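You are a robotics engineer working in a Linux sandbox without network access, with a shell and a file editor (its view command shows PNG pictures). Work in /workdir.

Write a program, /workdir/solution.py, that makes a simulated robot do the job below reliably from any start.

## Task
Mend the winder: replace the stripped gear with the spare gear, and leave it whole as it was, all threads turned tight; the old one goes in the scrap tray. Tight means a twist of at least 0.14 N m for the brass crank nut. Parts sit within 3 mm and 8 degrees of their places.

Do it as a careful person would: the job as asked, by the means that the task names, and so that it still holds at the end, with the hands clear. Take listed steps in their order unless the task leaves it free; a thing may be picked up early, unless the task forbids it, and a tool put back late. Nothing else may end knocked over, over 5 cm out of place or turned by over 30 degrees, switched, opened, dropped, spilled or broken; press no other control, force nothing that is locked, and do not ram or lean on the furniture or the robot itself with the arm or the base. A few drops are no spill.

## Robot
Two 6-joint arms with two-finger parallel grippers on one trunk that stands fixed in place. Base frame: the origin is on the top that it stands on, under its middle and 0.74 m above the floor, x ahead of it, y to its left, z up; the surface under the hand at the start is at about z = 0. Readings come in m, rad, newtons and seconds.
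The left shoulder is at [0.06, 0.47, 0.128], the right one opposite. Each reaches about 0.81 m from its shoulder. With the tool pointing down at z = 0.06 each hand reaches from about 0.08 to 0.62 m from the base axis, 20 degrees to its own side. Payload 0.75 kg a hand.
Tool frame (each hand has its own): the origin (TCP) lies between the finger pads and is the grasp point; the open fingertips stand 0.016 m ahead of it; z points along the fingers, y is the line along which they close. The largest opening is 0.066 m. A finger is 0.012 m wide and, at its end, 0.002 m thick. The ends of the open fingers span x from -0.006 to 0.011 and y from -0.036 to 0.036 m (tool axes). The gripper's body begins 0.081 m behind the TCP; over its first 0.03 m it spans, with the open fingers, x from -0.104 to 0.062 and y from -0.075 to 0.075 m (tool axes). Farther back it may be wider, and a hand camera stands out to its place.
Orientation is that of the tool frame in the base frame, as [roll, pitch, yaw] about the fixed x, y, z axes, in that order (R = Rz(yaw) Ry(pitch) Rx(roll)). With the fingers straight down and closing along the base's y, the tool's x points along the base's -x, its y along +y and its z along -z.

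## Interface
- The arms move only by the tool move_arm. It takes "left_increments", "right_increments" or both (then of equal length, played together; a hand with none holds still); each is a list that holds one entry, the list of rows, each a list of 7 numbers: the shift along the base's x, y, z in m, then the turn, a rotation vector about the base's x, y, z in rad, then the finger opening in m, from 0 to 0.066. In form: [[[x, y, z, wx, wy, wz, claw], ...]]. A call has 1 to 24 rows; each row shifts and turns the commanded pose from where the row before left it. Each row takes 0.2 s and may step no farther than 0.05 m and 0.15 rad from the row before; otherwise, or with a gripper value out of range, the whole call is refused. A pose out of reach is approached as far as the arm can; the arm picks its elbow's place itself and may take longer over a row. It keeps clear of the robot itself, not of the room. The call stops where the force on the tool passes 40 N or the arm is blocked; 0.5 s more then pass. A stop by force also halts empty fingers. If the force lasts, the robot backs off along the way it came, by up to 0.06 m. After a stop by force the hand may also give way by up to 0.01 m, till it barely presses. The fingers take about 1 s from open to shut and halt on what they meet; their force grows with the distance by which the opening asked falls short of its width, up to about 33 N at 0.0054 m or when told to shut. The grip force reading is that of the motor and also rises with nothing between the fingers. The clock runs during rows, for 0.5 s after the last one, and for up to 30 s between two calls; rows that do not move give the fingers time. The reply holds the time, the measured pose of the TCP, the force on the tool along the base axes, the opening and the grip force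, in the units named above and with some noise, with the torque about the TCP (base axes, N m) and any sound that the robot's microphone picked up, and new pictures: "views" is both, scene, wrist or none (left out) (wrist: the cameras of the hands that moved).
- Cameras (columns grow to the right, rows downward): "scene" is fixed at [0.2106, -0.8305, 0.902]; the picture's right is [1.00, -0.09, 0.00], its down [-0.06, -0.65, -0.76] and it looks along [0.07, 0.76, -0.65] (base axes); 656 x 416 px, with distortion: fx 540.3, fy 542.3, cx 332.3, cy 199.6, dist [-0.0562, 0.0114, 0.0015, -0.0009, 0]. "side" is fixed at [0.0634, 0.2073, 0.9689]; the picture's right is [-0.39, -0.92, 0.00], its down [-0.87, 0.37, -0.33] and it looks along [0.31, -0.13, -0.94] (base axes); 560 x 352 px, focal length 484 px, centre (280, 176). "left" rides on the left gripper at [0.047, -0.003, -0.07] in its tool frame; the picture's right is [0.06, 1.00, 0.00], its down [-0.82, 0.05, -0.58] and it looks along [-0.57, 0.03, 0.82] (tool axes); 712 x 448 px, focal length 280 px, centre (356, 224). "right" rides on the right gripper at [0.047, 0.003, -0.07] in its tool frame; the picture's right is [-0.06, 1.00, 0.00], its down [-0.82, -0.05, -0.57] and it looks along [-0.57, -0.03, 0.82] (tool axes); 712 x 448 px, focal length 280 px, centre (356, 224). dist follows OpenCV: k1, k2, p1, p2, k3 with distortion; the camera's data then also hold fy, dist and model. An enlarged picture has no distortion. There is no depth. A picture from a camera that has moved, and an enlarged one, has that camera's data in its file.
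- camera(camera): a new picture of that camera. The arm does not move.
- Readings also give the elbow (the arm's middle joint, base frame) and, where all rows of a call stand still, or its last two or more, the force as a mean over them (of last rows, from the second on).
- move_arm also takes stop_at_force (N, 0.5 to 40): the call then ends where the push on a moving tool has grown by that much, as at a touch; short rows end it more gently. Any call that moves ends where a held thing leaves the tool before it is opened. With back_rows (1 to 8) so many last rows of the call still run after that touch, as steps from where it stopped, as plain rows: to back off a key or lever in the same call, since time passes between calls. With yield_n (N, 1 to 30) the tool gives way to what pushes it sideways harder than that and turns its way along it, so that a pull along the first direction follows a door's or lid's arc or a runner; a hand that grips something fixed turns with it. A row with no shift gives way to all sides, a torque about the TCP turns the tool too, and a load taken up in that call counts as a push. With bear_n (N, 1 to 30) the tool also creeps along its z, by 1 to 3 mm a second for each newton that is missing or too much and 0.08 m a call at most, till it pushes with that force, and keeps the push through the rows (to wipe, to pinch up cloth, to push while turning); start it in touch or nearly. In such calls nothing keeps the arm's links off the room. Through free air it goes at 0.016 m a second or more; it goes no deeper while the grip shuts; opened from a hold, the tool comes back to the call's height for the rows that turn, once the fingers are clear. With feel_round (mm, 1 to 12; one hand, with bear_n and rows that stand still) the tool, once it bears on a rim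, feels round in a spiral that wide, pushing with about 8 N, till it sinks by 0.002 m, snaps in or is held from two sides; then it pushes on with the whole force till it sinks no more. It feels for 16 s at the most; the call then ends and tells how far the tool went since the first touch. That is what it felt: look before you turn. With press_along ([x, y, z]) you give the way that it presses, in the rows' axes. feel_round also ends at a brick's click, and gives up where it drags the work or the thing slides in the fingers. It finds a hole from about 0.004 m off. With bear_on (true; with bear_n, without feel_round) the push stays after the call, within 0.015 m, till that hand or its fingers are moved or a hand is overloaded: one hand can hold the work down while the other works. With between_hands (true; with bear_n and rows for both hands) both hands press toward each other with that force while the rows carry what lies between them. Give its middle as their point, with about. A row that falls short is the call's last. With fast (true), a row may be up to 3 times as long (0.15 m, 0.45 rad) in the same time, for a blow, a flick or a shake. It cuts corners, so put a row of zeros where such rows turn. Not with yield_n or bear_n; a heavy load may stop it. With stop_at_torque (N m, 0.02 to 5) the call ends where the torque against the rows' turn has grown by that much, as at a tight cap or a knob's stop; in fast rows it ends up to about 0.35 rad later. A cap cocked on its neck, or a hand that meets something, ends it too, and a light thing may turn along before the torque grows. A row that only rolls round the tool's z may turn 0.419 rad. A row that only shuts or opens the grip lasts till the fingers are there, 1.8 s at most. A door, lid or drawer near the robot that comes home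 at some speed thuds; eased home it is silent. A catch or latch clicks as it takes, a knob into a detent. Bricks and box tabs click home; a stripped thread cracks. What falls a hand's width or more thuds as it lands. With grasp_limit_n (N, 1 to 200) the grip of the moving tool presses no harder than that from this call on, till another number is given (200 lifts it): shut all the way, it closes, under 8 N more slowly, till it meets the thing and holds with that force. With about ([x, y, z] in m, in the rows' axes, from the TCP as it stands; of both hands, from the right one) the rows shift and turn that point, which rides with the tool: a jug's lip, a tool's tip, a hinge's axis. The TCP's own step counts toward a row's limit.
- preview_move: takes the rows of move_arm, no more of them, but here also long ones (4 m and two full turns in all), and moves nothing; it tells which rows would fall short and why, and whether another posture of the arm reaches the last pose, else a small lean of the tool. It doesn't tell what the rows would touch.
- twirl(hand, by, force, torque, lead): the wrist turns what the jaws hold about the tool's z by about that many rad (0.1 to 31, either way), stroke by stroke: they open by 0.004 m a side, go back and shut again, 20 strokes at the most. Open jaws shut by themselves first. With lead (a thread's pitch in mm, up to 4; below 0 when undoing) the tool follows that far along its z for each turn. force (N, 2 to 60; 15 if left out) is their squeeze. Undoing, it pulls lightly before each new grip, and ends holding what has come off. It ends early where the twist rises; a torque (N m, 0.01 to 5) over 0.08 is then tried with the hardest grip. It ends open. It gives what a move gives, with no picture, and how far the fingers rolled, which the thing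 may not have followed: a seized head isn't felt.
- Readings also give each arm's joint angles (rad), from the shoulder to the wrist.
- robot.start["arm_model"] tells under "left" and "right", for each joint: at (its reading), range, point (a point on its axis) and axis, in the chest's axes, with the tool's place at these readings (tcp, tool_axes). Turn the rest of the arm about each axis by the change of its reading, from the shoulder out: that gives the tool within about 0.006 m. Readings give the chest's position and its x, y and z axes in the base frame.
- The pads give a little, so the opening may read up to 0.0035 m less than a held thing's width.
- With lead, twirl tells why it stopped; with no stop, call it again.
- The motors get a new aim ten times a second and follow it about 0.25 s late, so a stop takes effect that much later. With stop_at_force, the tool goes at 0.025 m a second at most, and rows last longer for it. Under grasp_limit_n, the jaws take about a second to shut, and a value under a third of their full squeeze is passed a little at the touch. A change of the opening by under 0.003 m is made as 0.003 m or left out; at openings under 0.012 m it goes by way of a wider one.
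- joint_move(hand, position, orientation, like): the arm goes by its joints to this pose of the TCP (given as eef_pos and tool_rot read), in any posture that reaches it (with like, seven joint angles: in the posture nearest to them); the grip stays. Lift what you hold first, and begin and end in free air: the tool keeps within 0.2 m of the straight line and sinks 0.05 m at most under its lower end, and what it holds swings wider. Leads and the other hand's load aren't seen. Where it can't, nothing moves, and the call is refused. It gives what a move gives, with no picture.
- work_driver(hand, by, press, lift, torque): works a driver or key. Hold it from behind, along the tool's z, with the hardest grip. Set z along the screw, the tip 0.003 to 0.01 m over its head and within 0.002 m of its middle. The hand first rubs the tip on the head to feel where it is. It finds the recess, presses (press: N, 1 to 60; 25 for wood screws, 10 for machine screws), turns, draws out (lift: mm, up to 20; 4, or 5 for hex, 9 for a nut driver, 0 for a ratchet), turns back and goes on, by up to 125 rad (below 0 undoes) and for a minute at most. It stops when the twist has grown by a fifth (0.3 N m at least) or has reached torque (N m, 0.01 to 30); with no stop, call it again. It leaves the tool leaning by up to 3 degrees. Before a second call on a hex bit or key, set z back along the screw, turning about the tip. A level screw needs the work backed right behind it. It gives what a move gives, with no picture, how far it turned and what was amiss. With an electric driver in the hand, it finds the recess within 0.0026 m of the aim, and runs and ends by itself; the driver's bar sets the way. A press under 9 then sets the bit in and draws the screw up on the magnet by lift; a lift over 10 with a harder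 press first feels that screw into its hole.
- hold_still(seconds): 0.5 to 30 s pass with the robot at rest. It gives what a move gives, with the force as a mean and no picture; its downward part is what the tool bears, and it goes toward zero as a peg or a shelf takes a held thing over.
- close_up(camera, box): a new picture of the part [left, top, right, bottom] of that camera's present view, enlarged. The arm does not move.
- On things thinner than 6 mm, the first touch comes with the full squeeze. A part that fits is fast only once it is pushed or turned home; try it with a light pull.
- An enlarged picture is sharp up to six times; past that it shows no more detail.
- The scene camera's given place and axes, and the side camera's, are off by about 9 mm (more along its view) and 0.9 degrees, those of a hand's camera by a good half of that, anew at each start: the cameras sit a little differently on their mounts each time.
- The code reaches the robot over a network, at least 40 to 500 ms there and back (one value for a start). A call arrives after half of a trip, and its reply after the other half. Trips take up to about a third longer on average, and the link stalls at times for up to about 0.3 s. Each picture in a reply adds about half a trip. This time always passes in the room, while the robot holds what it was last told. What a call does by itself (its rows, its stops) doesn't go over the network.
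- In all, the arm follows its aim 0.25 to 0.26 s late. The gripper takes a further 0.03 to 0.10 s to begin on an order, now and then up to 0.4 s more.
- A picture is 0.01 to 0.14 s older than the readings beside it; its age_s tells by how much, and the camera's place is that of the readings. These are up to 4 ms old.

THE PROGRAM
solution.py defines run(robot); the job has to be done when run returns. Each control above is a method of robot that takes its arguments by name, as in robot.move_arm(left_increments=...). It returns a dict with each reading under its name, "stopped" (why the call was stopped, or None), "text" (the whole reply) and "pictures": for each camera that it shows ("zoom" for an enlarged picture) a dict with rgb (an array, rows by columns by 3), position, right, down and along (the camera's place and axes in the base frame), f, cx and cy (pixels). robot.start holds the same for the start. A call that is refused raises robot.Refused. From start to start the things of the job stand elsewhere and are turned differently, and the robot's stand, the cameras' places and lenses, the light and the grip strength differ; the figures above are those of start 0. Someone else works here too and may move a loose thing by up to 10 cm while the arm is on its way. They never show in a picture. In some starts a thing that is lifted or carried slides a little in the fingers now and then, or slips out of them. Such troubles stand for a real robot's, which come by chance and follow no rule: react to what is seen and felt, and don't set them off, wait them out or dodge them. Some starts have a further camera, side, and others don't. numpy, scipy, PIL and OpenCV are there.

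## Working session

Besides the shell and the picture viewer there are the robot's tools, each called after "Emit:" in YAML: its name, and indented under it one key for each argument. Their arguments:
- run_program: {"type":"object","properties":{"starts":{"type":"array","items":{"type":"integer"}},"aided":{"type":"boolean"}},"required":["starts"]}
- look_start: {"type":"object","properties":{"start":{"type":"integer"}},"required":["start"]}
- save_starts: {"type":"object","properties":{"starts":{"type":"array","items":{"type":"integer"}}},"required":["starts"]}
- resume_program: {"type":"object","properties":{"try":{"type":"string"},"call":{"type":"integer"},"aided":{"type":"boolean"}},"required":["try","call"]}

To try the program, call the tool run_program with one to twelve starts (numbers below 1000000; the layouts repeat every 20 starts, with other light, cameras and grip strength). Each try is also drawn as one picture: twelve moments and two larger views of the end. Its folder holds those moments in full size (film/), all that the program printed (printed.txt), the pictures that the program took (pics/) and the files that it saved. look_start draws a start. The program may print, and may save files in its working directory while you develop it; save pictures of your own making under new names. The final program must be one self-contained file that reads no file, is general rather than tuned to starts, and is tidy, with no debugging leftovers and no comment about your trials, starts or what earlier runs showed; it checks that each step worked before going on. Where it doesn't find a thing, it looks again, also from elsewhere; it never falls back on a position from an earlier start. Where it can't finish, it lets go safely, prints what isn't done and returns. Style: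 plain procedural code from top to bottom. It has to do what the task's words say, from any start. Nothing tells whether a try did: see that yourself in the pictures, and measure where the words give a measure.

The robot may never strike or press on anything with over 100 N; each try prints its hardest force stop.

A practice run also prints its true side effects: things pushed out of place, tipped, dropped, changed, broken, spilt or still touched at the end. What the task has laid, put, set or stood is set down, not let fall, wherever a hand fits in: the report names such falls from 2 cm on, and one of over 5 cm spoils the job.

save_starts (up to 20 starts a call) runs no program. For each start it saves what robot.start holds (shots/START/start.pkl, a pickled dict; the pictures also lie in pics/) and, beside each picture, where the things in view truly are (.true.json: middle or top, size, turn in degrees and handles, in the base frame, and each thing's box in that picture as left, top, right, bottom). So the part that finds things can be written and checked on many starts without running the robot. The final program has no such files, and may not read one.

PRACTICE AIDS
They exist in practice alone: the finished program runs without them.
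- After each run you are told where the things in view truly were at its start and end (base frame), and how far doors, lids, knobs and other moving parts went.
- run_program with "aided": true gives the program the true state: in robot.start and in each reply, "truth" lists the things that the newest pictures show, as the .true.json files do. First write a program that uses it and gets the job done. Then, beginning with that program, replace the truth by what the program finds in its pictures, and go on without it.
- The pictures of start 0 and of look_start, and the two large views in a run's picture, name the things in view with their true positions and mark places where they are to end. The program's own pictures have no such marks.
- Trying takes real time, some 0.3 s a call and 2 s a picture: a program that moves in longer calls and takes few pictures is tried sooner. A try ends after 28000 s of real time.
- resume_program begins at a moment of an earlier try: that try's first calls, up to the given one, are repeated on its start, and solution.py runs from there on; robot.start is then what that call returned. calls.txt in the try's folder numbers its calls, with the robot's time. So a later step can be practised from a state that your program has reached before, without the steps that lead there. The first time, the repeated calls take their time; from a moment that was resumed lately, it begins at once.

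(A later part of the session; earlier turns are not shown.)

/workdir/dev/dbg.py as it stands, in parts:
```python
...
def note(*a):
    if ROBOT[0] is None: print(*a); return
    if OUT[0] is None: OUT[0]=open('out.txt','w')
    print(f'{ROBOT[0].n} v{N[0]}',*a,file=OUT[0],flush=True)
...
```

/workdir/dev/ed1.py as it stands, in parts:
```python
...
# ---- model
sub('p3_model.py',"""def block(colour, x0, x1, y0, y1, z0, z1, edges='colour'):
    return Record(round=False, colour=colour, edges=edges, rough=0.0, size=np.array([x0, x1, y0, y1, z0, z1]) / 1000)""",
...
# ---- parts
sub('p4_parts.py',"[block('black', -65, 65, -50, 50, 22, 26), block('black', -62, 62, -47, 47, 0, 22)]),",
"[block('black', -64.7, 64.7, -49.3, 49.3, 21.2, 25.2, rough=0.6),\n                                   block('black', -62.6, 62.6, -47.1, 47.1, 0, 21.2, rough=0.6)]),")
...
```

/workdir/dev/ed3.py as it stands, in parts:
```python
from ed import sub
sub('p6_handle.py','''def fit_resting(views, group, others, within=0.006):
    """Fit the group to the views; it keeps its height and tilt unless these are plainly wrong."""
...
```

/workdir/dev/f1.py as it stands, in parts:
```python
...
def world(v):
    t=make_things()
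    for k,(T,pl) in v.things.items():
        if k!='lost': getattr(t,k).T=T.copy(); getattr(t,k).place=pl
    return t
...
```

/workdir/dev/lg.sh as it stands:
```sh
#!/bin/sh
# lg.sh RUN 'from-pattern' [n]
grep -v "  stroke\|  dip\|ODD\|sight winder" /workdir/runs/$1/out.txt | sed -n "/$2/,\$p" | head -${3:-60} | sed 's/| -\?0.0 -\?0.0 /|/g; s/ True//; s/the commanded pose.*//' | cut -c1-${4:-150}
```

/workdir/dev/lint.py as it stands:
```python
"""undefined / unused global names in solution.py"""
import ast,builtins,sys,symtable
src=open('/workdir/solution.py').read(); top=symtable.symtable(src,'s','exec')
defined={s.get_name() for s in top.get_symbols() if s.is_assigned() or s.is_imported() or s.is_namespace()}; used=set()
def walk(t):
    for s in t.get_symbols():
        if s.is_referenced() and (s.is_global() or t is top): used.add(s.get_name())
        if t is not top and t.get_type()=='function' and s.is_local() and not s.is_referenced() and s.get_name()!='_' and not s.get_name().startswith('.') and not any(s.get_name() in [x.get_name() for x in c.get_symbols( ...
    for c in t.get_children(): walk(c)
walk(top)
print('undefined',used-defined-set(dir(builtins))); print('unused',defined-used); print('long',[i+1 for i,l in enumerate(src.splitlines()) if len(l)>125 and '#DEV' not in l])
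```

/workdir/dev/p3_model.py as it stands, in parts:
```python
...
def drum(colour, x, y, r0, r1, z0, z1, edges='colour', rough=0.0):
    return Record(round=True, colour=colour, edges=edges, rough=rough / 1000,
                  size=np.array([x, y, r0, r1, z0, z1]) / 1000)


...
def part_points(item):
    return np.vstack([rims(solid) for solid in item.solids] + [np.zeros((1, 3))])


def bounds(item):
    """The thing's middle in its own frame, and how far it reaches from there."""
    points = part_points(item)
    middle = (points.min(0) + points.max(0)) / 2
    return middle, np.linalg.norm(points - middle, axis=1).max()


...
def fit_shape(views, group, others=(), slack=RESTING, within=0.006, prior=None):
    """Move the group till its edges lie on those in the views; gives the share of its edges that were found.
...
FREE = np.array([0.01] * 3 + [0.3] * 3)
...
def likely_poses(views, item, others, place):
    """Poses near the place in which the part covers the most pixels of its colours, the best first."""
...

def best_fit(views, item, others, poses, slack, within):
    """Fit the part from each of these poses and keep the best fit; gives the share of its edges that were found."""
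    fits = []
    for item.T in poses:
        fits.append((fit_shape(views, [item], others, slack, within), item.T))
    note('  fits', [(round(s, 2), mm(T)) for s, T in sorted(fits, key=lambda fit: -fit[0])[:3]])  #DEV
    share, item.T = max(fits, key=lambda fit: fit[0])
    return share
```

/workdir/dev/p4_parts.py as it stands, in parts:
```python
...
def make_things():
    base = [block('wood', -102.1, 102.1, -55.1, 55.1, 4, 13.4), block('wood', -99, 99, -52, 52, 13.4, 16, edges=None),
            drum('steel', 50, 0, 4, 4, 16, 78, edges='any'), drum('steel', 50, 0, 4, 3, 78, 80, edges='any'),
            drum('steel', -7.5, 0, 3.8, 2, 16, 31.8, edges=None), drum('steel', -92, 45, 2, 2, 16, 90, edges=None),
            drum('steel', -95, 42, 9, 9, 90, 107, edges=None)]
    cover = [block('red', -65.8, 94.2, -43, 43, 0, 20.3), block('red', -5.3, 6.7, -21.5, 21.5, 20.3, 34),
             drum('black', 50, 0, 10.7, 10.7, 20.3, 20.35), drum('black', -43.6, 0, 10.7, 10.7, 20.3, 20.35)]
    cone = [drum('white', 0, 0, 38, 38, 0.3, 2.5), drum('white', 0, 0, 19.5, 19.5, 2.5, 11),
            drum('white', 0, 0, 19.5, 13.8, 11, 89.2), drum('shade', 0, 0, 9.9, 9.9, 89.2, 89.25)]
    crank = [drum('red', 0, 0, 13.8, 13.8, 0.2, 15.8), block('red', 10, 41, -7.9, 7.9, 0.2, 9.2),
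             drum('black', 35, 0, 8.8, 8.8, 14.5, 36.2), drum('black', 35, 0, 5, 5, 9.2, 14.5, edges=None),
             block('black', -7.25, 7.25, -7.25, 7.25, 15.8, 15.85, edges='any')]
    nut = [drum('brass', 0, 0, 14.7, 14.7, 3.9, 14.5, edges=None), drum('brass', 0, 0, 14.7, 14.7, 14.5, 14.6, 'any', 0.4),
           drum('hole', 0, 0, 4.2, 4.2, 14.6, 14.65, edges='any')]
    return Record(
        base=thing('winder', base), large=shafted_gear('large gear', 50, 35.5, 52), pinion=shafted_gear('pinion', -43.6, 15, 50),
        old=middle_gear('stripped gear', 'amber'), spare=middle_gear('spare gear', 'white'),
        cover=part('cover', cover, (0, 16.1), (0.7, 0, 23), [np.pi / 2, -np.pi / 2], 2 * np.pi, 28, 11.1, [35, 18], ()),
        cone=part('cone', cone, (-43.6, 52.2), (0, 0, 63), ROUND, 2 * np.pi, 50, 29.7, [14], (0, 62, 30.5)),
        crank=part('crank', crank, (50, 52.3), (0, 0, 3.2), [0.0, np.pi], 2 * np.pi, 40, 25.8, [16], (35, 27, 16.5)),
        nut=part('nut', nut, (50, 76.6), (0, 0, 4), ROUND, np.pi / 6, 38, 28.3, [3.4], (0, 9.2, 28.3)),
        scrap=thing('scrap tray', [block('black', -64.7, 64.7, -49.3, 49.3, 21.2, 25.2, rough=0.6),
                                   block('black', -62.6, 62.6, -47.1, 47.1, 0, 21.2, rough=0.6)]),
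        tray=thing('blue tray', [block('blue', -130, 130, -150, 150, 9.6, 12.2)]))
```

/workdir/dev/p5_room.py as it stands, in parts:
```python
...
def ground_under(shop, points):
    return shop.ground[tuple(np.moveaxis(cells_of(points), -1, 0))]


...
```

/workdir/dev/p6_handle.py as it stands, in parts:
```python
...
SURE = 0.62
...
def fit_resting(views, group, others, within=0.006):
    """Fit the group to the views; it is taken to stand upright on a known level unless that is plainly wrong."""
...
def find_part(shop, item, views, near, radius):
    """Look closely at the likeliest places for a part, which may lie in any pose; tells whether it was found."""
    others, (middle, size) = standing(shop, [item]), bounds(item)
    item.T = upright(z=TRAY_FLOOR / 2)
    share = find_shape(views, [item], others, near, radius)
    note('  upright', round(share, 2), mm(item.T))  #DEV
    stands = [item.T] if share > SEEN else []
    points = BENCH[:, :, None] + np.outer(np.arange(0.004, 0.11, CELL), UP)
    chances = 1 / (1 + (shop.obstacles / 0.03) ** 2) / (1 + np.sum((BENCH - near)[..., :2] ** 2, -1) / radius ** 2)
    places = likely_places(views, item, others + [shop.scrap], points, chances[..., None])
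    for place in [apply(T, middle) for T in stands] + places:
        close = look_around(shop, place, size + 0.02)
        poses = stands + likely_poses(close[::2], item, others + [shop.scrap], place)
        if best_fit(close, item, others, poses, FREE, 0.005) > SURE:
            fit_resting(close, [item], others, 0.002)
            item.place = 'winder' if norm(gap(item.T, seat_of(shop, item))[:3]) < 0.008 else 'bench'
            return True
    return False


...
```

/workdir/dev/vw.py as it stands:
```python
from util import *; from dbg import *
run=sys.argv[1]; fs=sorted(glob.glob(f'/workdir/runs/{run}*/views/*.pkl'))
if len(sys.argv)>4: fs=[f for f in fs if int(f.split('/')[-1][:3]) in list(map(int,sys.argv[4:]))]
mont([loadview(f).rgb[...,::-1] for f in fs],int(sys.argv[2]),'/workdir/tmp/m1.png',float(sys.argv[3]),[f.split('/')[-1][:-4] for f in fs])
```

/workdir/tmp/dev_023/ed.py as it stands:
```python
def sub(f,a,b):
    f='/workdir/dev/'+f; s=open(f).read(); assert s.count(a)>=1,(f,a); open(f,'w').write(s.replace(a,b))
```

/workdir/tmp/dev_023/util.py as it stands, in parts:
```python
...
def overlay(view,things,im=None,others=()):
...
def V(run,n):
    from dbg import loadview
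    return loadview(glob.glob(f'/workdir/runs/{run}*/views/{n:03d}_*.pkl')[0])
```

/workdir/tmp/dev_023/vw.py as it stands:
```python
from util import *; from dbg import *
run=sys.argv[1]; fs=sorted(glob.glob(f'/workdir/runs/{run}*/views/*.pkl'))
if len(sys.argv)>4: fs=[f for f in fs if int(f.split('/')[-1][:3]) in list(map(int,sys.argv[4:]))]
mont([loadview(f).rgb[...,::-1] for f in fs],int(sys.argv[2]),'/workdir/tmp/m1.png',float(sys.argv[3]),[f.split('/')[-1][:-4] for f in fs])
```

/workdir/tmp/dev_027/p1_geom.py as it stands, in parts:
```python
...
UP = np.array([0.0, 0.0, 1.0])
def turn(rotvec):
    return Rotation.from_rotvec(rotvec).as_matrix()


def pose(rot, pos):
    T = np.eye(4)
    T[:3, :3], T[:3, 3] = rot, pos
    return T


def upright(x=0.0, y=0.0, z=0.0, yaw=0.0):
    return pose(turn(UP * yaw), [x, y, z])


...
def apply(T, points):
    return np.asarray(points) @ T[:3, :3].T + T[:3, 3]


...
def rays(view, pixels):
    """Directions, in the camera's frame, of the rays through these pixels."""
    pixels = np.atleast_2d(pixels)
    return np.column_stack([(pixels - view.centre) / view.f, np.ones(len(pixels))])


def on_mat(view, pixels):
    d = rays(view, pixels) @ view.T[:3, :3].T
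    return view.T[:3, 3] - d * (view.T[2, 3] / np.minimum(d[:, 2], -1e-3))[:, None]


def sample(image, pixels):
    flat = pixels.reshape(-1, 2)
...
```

```bash
cd /workdir/dev; ls ../runs/029*/views | sed -n 20,50p | tr '\n' ' '; echo; ./lg.sh 029_start8 'topple nut' 60 170; python3 vw.py 029 3 0.6 33 34 35 36 37 38
```

```text
020_approach.pkl 021_approachZ.pkl 022_pick_up.pkl 023_pick_upZ.pkl 024_check_hold.pkl 025_check_holdZ.pkl 026_approach.pkl 027_approachZ.pkl 028_pick_up.pkl 029_pick_upZ.pkl 030_look_around.pkl 031_look_around.pkl 032_look_around.pkl 033_look_around.pkl 034_look_aroundZ.pkl 035_look_around.pkl 036_look_aroundZ.pkl 037_look_around.pkl 038_look_aroundZ.pkl 039_approach.pkl 040_approachZ.pkl 041_pick_up.pkl 042_pick_upZ.pkl 043_check_hold.pkl 044_check_holdZ.pkl 045_approach.pkl 046_approachZ.pkl 047_pick_up.pkl 048_pick_upZ.pkl 049_look_around.pkl 050_look_around.pkl 
415 v25 == topple nut sim 752 wall 238
419 v27   free nut 0.97 [294.7 472.9 5.8 | -0.1 0.1 -30.0]
419 v27 sight nut 0.97 [294.5 472.7 5.0 |-30.0] d [0.6 -1.2 0.0 |0.0]
423 v27   settled 2 [0.2 -0.4 -0.0 | -0.0 0.2 -0.0]
424 v27 width nut 28.3
426 v29   free nut 0.97 [294.7 472.4 5.4 | -0.1 0.0 -30.0]
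426 v29 in fingers nut 0.97 [0.1 -0.3 -0.0 |-0.0]
426 v29 hold nut [-3.8 0.0 7.0 | -142.6 0.2 -89.9]
427 v29 lifted nut [0.2 0.7 20.4 | 0.2 -0.1 -0.1] 28.3
431 v29 DROP nut [370.0 152.5 60.9 | 117.6 0.1 179.8]
441 v32 look_for nut 0 [370.0 152.5 60.9 | 117.6 0.1 179.8]
441 v32   upright 0.54 [368.5 194.4 2.5 |-0.0]
441 v32   place [365. 190.   9.] 0.03
441 v32   place [385. 205.   9.] 0.003
441 v32   place [ 225. -210.  104.] 0.003
450 v38   poses [(3, '[368.3 190.2 16.3 | 118.3 33.3 -163.5]'), (3, '[368.2 190.4 15.6 | -114.5 18.8 -13.2]'), (3, '[368.3 190.4 16.1 | 113.9 16.0 -172.4]')]
450 v38   fits [(0.94, '[369.9 193.7 -4.3 | 0.2 0.4 0.0]'), (0.45, '[374.3 183.7 13.2 | 108.7 14.9 -152.1]'), (0.38, '[368.3 184.6 19.6 | -114.4 17.9 -15.3]')]
450 v38   free nut 0.94 [370.0 193.7 -4.4 | 0.1 0.4 0.0]
450 v38 == found nut sim 824 wall 353
450 v38 grasp nut [-1.5 0.0 4.0 | 180.0 0.0 -0.0] [368.5 193.6 -0.4 | -179.9 0.4 0.0]
455 v40   free nut 0.81 [369.5 193.7 -4.3 | 0.1 -0.2 -0.0]
455 v40 sight nut 0.81 [369.5 193.7 -4.3 | 0.1 -0.2 -0.0] d [-0.4 0.1 0.1 | -0.1 -0.5 -0.1]
461 v40   settled 4 [-0.3 -0.1 0.7 | -0.2 -0.0 0.2]
462 v40 width nut 28.3
464 v42   free nut 0.7 [369.1 193.6 -5.2 | -0.0 -0.5 -0.1]
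464 v42 in fingers nut 0.7 [-0.4 -0.2 -0.9 | -0.1 -0.3 -0.1]
464 v42 hold nut [1.7 0.1 5.1 | -179.4 0.5 0.5]
465 v42 lifted nut [-2.0 1.8 17.2 | 0.1 0.1 -0.0] 28.3
470 v44   fits [(0.72, '[287.9 462.3 25.4 | 0.0 -1.8 90.2]')]
470 v44 check_hold nut 0.71 0.72 False [0.6 -0.1 -0.6 | 0.0 1.9 -0.0]
471 v44 set_down nut [290.0 460.0 5.0 |90.0] 2.3
474 v44  stands -5.0
476 v44 == topple cone sim 879 wall 442
481 v46   free cone 0.86 [110.2 191.1 0.6 | 0.4 -0.1 -180.0]
481 v46 sight cone 0.82 [110.3 191.0 -0.0 |-180.0] d [0.4 -0.4 -0.0 |-0.0]
487 v46   settled 4 [-0.5 -0.1 0.9 | -0.5 0.3 -0.1]
488 v46 width cone 30.1
490 v48   free cone 0.79 [109.9 191.1 -0.9 | 0.4 -0.1 -180.0]
490 v48 in fingers cone 0.68 [-0.3 -0.1 -0.0 |0.0]
490 v48 hold cone [-40.8 0.6 45.5 | -137.7 -0.4 -90.2]
491 v48 lifted cone [-0.2 1.0 19.6 | -0.0 0.2 -0.0] 30.1
495 v48 DROP cone [400.1 193.2 39.7 | 91.0 0.1 -29.5]
506 v51 look_for cone 0 [400.1 193.2 39.7 | 91.0 0.1 -29.5]
506 v51   upright 0.09 [241.6 133.5 2.5 |0.0]
506 v51   place [385. 165.  29.] 0.284
506 v51   place [510. 145.  59.] 0.175
506 v51   place [285. 170.  29.] 0.114
515 v57   poses [(251, '[379.8 161.2 29.7 | -104.7 -21.0 157.0]'), (250, '[380.7 161.5 30.6 | -160.6 74.9 81.0]'), (248, '[380.9 163.7 31.6 | 113.2 -49.5 -47.3]')]
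515 v57   fits [(0.95, '[402.6 199.3 37.7 | -107.6 -26.6 158.5]'), (0.95, '[402.6 199.3 37.7 | -161.8 73.5 79.3]'), (0.95, '[402.6 199.3 37.7 | 118.6 55.8 -5.3]')]
515 v57   free cone 0.95 [402.6 199.3 37.7 | -107.6 -26.6 158.5]
515 v57 == found cone sim 960 wall 577
515 v57 grasp cone [-1.0 1.7 57.4 | 180.0 -60.2 120.0] [375.6 151.6 20.3 | -176.9 45.4 -118.0]
519 v59   free cone 0.65 [402.8 199.7 37.4 | -106.5 -26.8 157.7]
519 v59 sight cone 0.65 [402.8 199.7 37.4 | -106.5 -26.8 157.7] d [0.2 0.4 -0.3 | -0.8 0.5 -0.3]
524 v59   settled 3 [-0.1 0.1 -0.6 | 0.2 -0.2 -0.1]
525 v59 width cone 31.1
527 v61   free cone 0.47 [402.7 200.5 37.6 | -106.8 -26.7 158.0]
527 v61 in fingers cone 0.47 [-0.1 0.8 0.2 | 0.3 -0.1 0.2]
527 v61 hold cone [-51.2 0.4 27.0 | 123.8 26.0 106.2]
528 v61 lifted cone [-0.2 -0.2 19.4 | 0.2 0.2 -0.0] 31.1
```

View /workdir/tmp/m1.png

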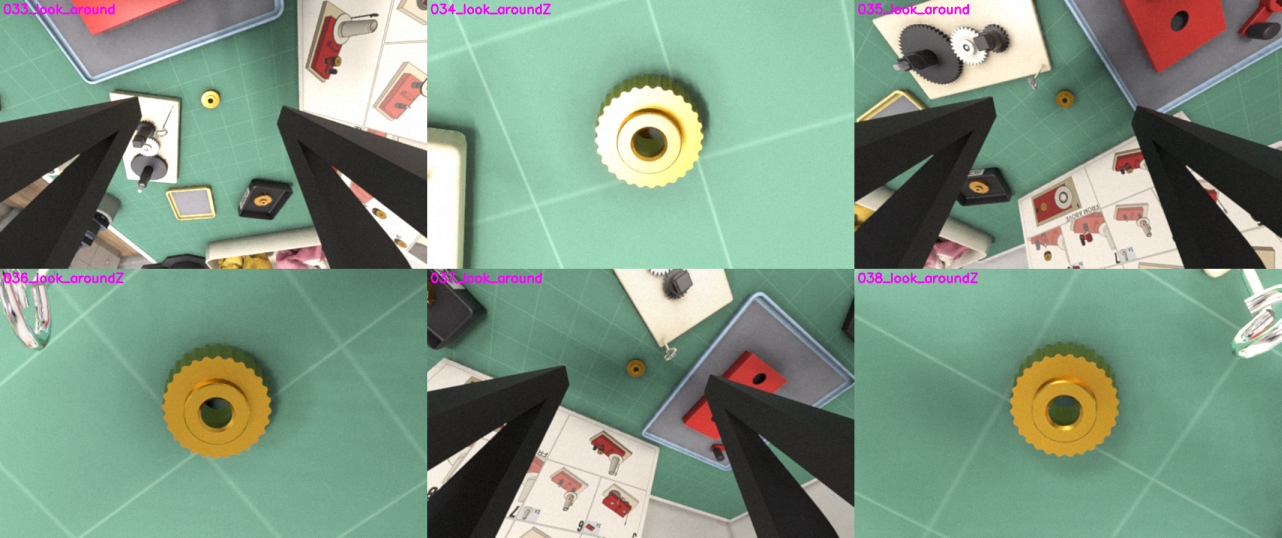

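```bash
cd /workdir/dev; cat > /tmp/e.py <<'EOF'
from ed import sub
sub('p4_parts.py',"""           drum('hole', 0, 0, 4.2, 4.2, 14.6, 14.65, edges='any')]""",
"""           drum('hole', 0, 0, 4.2, 4.2, 14.6, 14.65, edges='any'), drum('brass', 0, 0, 14.5, 14.5, 3.85, 3.9, 'any', 0.4),
           drum('brass', 0, 0, 8.5, 8.5, 0, 3.85, edges=None), drum('hole', 0, 0, 4.2, 4.2, -0.05, 0, edges='any')]""")
sub('p3_model.py','''def best_fit(views, item, others, poses, slack, within):
    """Fit the part from each of these poses and keep the best fit; gives the share of its edges that were found."""
    fits = []
    for item.T in poses:
        fits.append((fit_shape(views, [item], others, slack, within), item.T))
    note('  fits', [(round(s, 2), mm(T)) for s, T in sorted(fits, key=lambda fit: -fit[0])[:3]])  #DEV
    share, item.T = max(fits, key=lambda fit: fit[0])
    return share
''','''def best_fit(views, item, others, poses, slack, within, floor=0.0):
    """Fit the part from each of these poses and keep the best fit, favouring those that rest on the floor."""
    fits = []
    for item.T in poses:
        share = fit_shape(views, [item], others, slack, within)
        aloft = apply(item.T, part_points(item))[:, 2].min() - floor
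        fits.append((share - np.interp(aloft, [-0.004, -0.0015, 0.0015, 0.004], [0.5, 0, 0, 0.15]), share, item.T))
    note('  fits', [(round(r, 2), round(s, 2), mm(T)) for r, s, T in sorted(fits, key=lambda fit: -fit[0])[:3]])  #DEV
    _, share, item.T = max(fits, key=lambda fit: fit[0])
    return share
''')
sub('p6_handle.py','''        if best_fit(close, item, others, poses, FREE, 0.005) > SURE:''',
'''        poses += [T @ pose(turn([np.pi, 0, 0]), 2 * middle[2] * UP) for T in poses]
        if best_fit(close, item, others, poses, FREE, 0.005, ground_under(shop, place)) > SURE:''')
sub('p1_geom.py','''def on_mat(view, pixels):
    d = rays(view, pixels) @ view.T[:3, :3].T
    return view.T[:3, 3] - d * (view.T[2, 3] / np.minimum(d[:, 2], -1e-3))[:, None]


''','')
EOF
PYTHONPATH=. python3 /tmp/e.py; cat > f4.py <<'EOF'
from f1 import *
vs=[V('029',n) for n in range(33,39)]; t=world(vs[0]); item=t.nut
others=[x for k,x in vars(t).items() if x.place in('winder','bench') and k!='tray' and x is not item]
middle=bounds(item)[0]; stands=[upright(.3685,.1944,.0025)]; place=apply(stands[0],middle)
t0=time.time(); poses=stands+likely_poses(vs[::2],item,others,place)
poses+=[T@pose(turn([np.pi,0,0]),2*middle[2]*UP) for T in poses]
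print(best_fit(vs,item,others,poses,FREE,0.005),time.time()-t0); T=item.T
print(fit_resting(vs,[item],others,0.002))
ims=[overlay(v,[item],others=others)[60:400,190:530] for v in vs[1::2]]
for n in (39,41):
    v2=[V('029',n),V('029',n+1)]; item.T=T.copy(); print(n,fit_resting(v2,[item],others)); 
ims.append(overlay(v2[1],[item])[60:400,190:530])
for n in (26,28):
    v2=[V('029',n),V('029',n+1)]; item.T=world(v2[0]).nut.T; print(n,fit_resting(v2,[item],others)); 
cv2.imwrite('../tmp/m1.png',np.hstack(ims))
EOF
python3 f4.py
```

```text
  poses [(0, '[370.3 191.7 15.4 | -100.8 -17.6 29.2]'), (0, '[369.6 191.8 15.6 | -108.8 24.0 17.9]'), (-1, '[370.7 193.7 14.5 | 88.0 -56.7 -106.7]')]
  fits [(np.float64(0.89), 0.98, '[370.0 193.6 13.2 | 178.4 -1.6 0.0]'), (np.float64(0.44), 0.94, '[369.9 193.7 -4.3 | 0.2 0.4 0.0]'), (np.float64(0.41), 0.41, '[370.1 187.3 16.6 | -136.7 63.9 -20.9]')]
0.9764397905759162 13.390023708343506
  free nut 0.98 [370.0 193.6 13.2 | 178.4 -1.5 -0.1]
0.9764190741058429
  free nut 0.75 [370.4 193.8 15.2 | 178.4 -1.1 -1.3]
39 0.7502316465847179
  free nut 0.69 [370.0 193.8 13.8 | 178.4 -0.9 -2.0]
41 0.6872067903139576
  free nut 0.97 [294.7 472.9 5.8 | -0.1 0.1 -30.0]
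26 0.969811320754717
  free nut 0.97 [294.7 472.4 5.3 | -0.1 0.0 -30.0]
28 0.9678714859437751
```

View /workdir/tmp/m1.png

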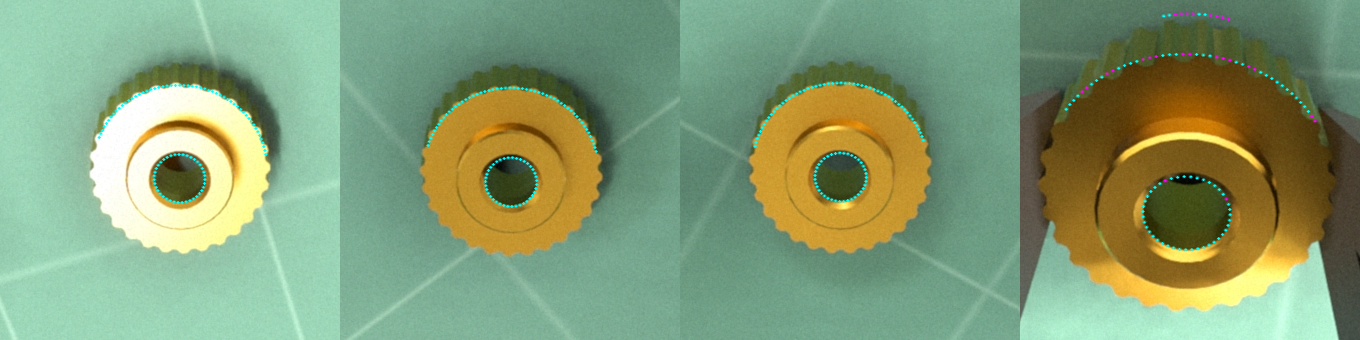

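```bash
cd /workdir/dev; sed -i "s/drum('brass', 0, 0, 14.5, 14.5, 3.85, 3.9, 'any', 0.4)/drum('brass', 0, 0, 14.7, 14.7, 3.895, 3.9, 'any', 0.4)/; s/drum('hole', 0, 0, 4.2, 4.2, -0.05, 0, edges='any')/drum('hole', 0, 0, 4.6, 4.6, -0.05, 0, 'any', 0.4)/" p4_parts.py; python3 f4.py; python3 build.py dev; python3 lint.py | head -20
```

```text
  poses [(0, '[369.7 194.7 14.4 | -69.0 22.3 -152.6]'), (0, '[369.5 194.2 14.2 | 50.7 -59.7 40.8]'), (0, '[367.6 193.8 14.2 | 44.6 62.5 -19.9]')]
  fits [(np.float64(0.98), 0.98, '[369.9 193.6 13.5 | 179.3 -1.1 0.0]'), (np.float64(0.44), 0.94, '[369.9 193.7 -4.3 | 0.2 0.4 0.0]'), (np.float64(0.4), 0.41, '[369.8 186.1 16.6 | 137.3 60.1 -132.2]')]
0.9822580645161291 13.185471773147583
  free nut 0.98 [369.9 193.6 13.5 | 179.3 -1.1 0.0]
0.9822580645161291
  free nut 0.91 [369.8 193.8 14.7 | 179.3 -0.9 -0.1]
39 0.909489329310431
  free nut 0.88 [369.3 193.7 13.1 | 179.3 0.1 -1.3]
41 0.8808420415260243
  free nut 0.97 [294.7 472.9 5.9 | -0.1 0.1 -30.0]
26 0.969811320754717
  free nut 0.97 [294.7 472.4 5.3 | -0.1 0.0 -30.0]
28 0.9678714859437751
1777 lines
unused local sample image
unused local sample flat
unused local grid_search ok
unused local fit_grip outline
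unused local cast camera
unused local outline_of corners
unused local fit_shape others
unused local standing but
unused local hand_points opening
unused local find_part middle
unused local easiest_turn spot
unused local make_shop robot
unused local make_shop mat
undefined set()
unused {'restore'}
long [786, 997, 1516, 1743]
```

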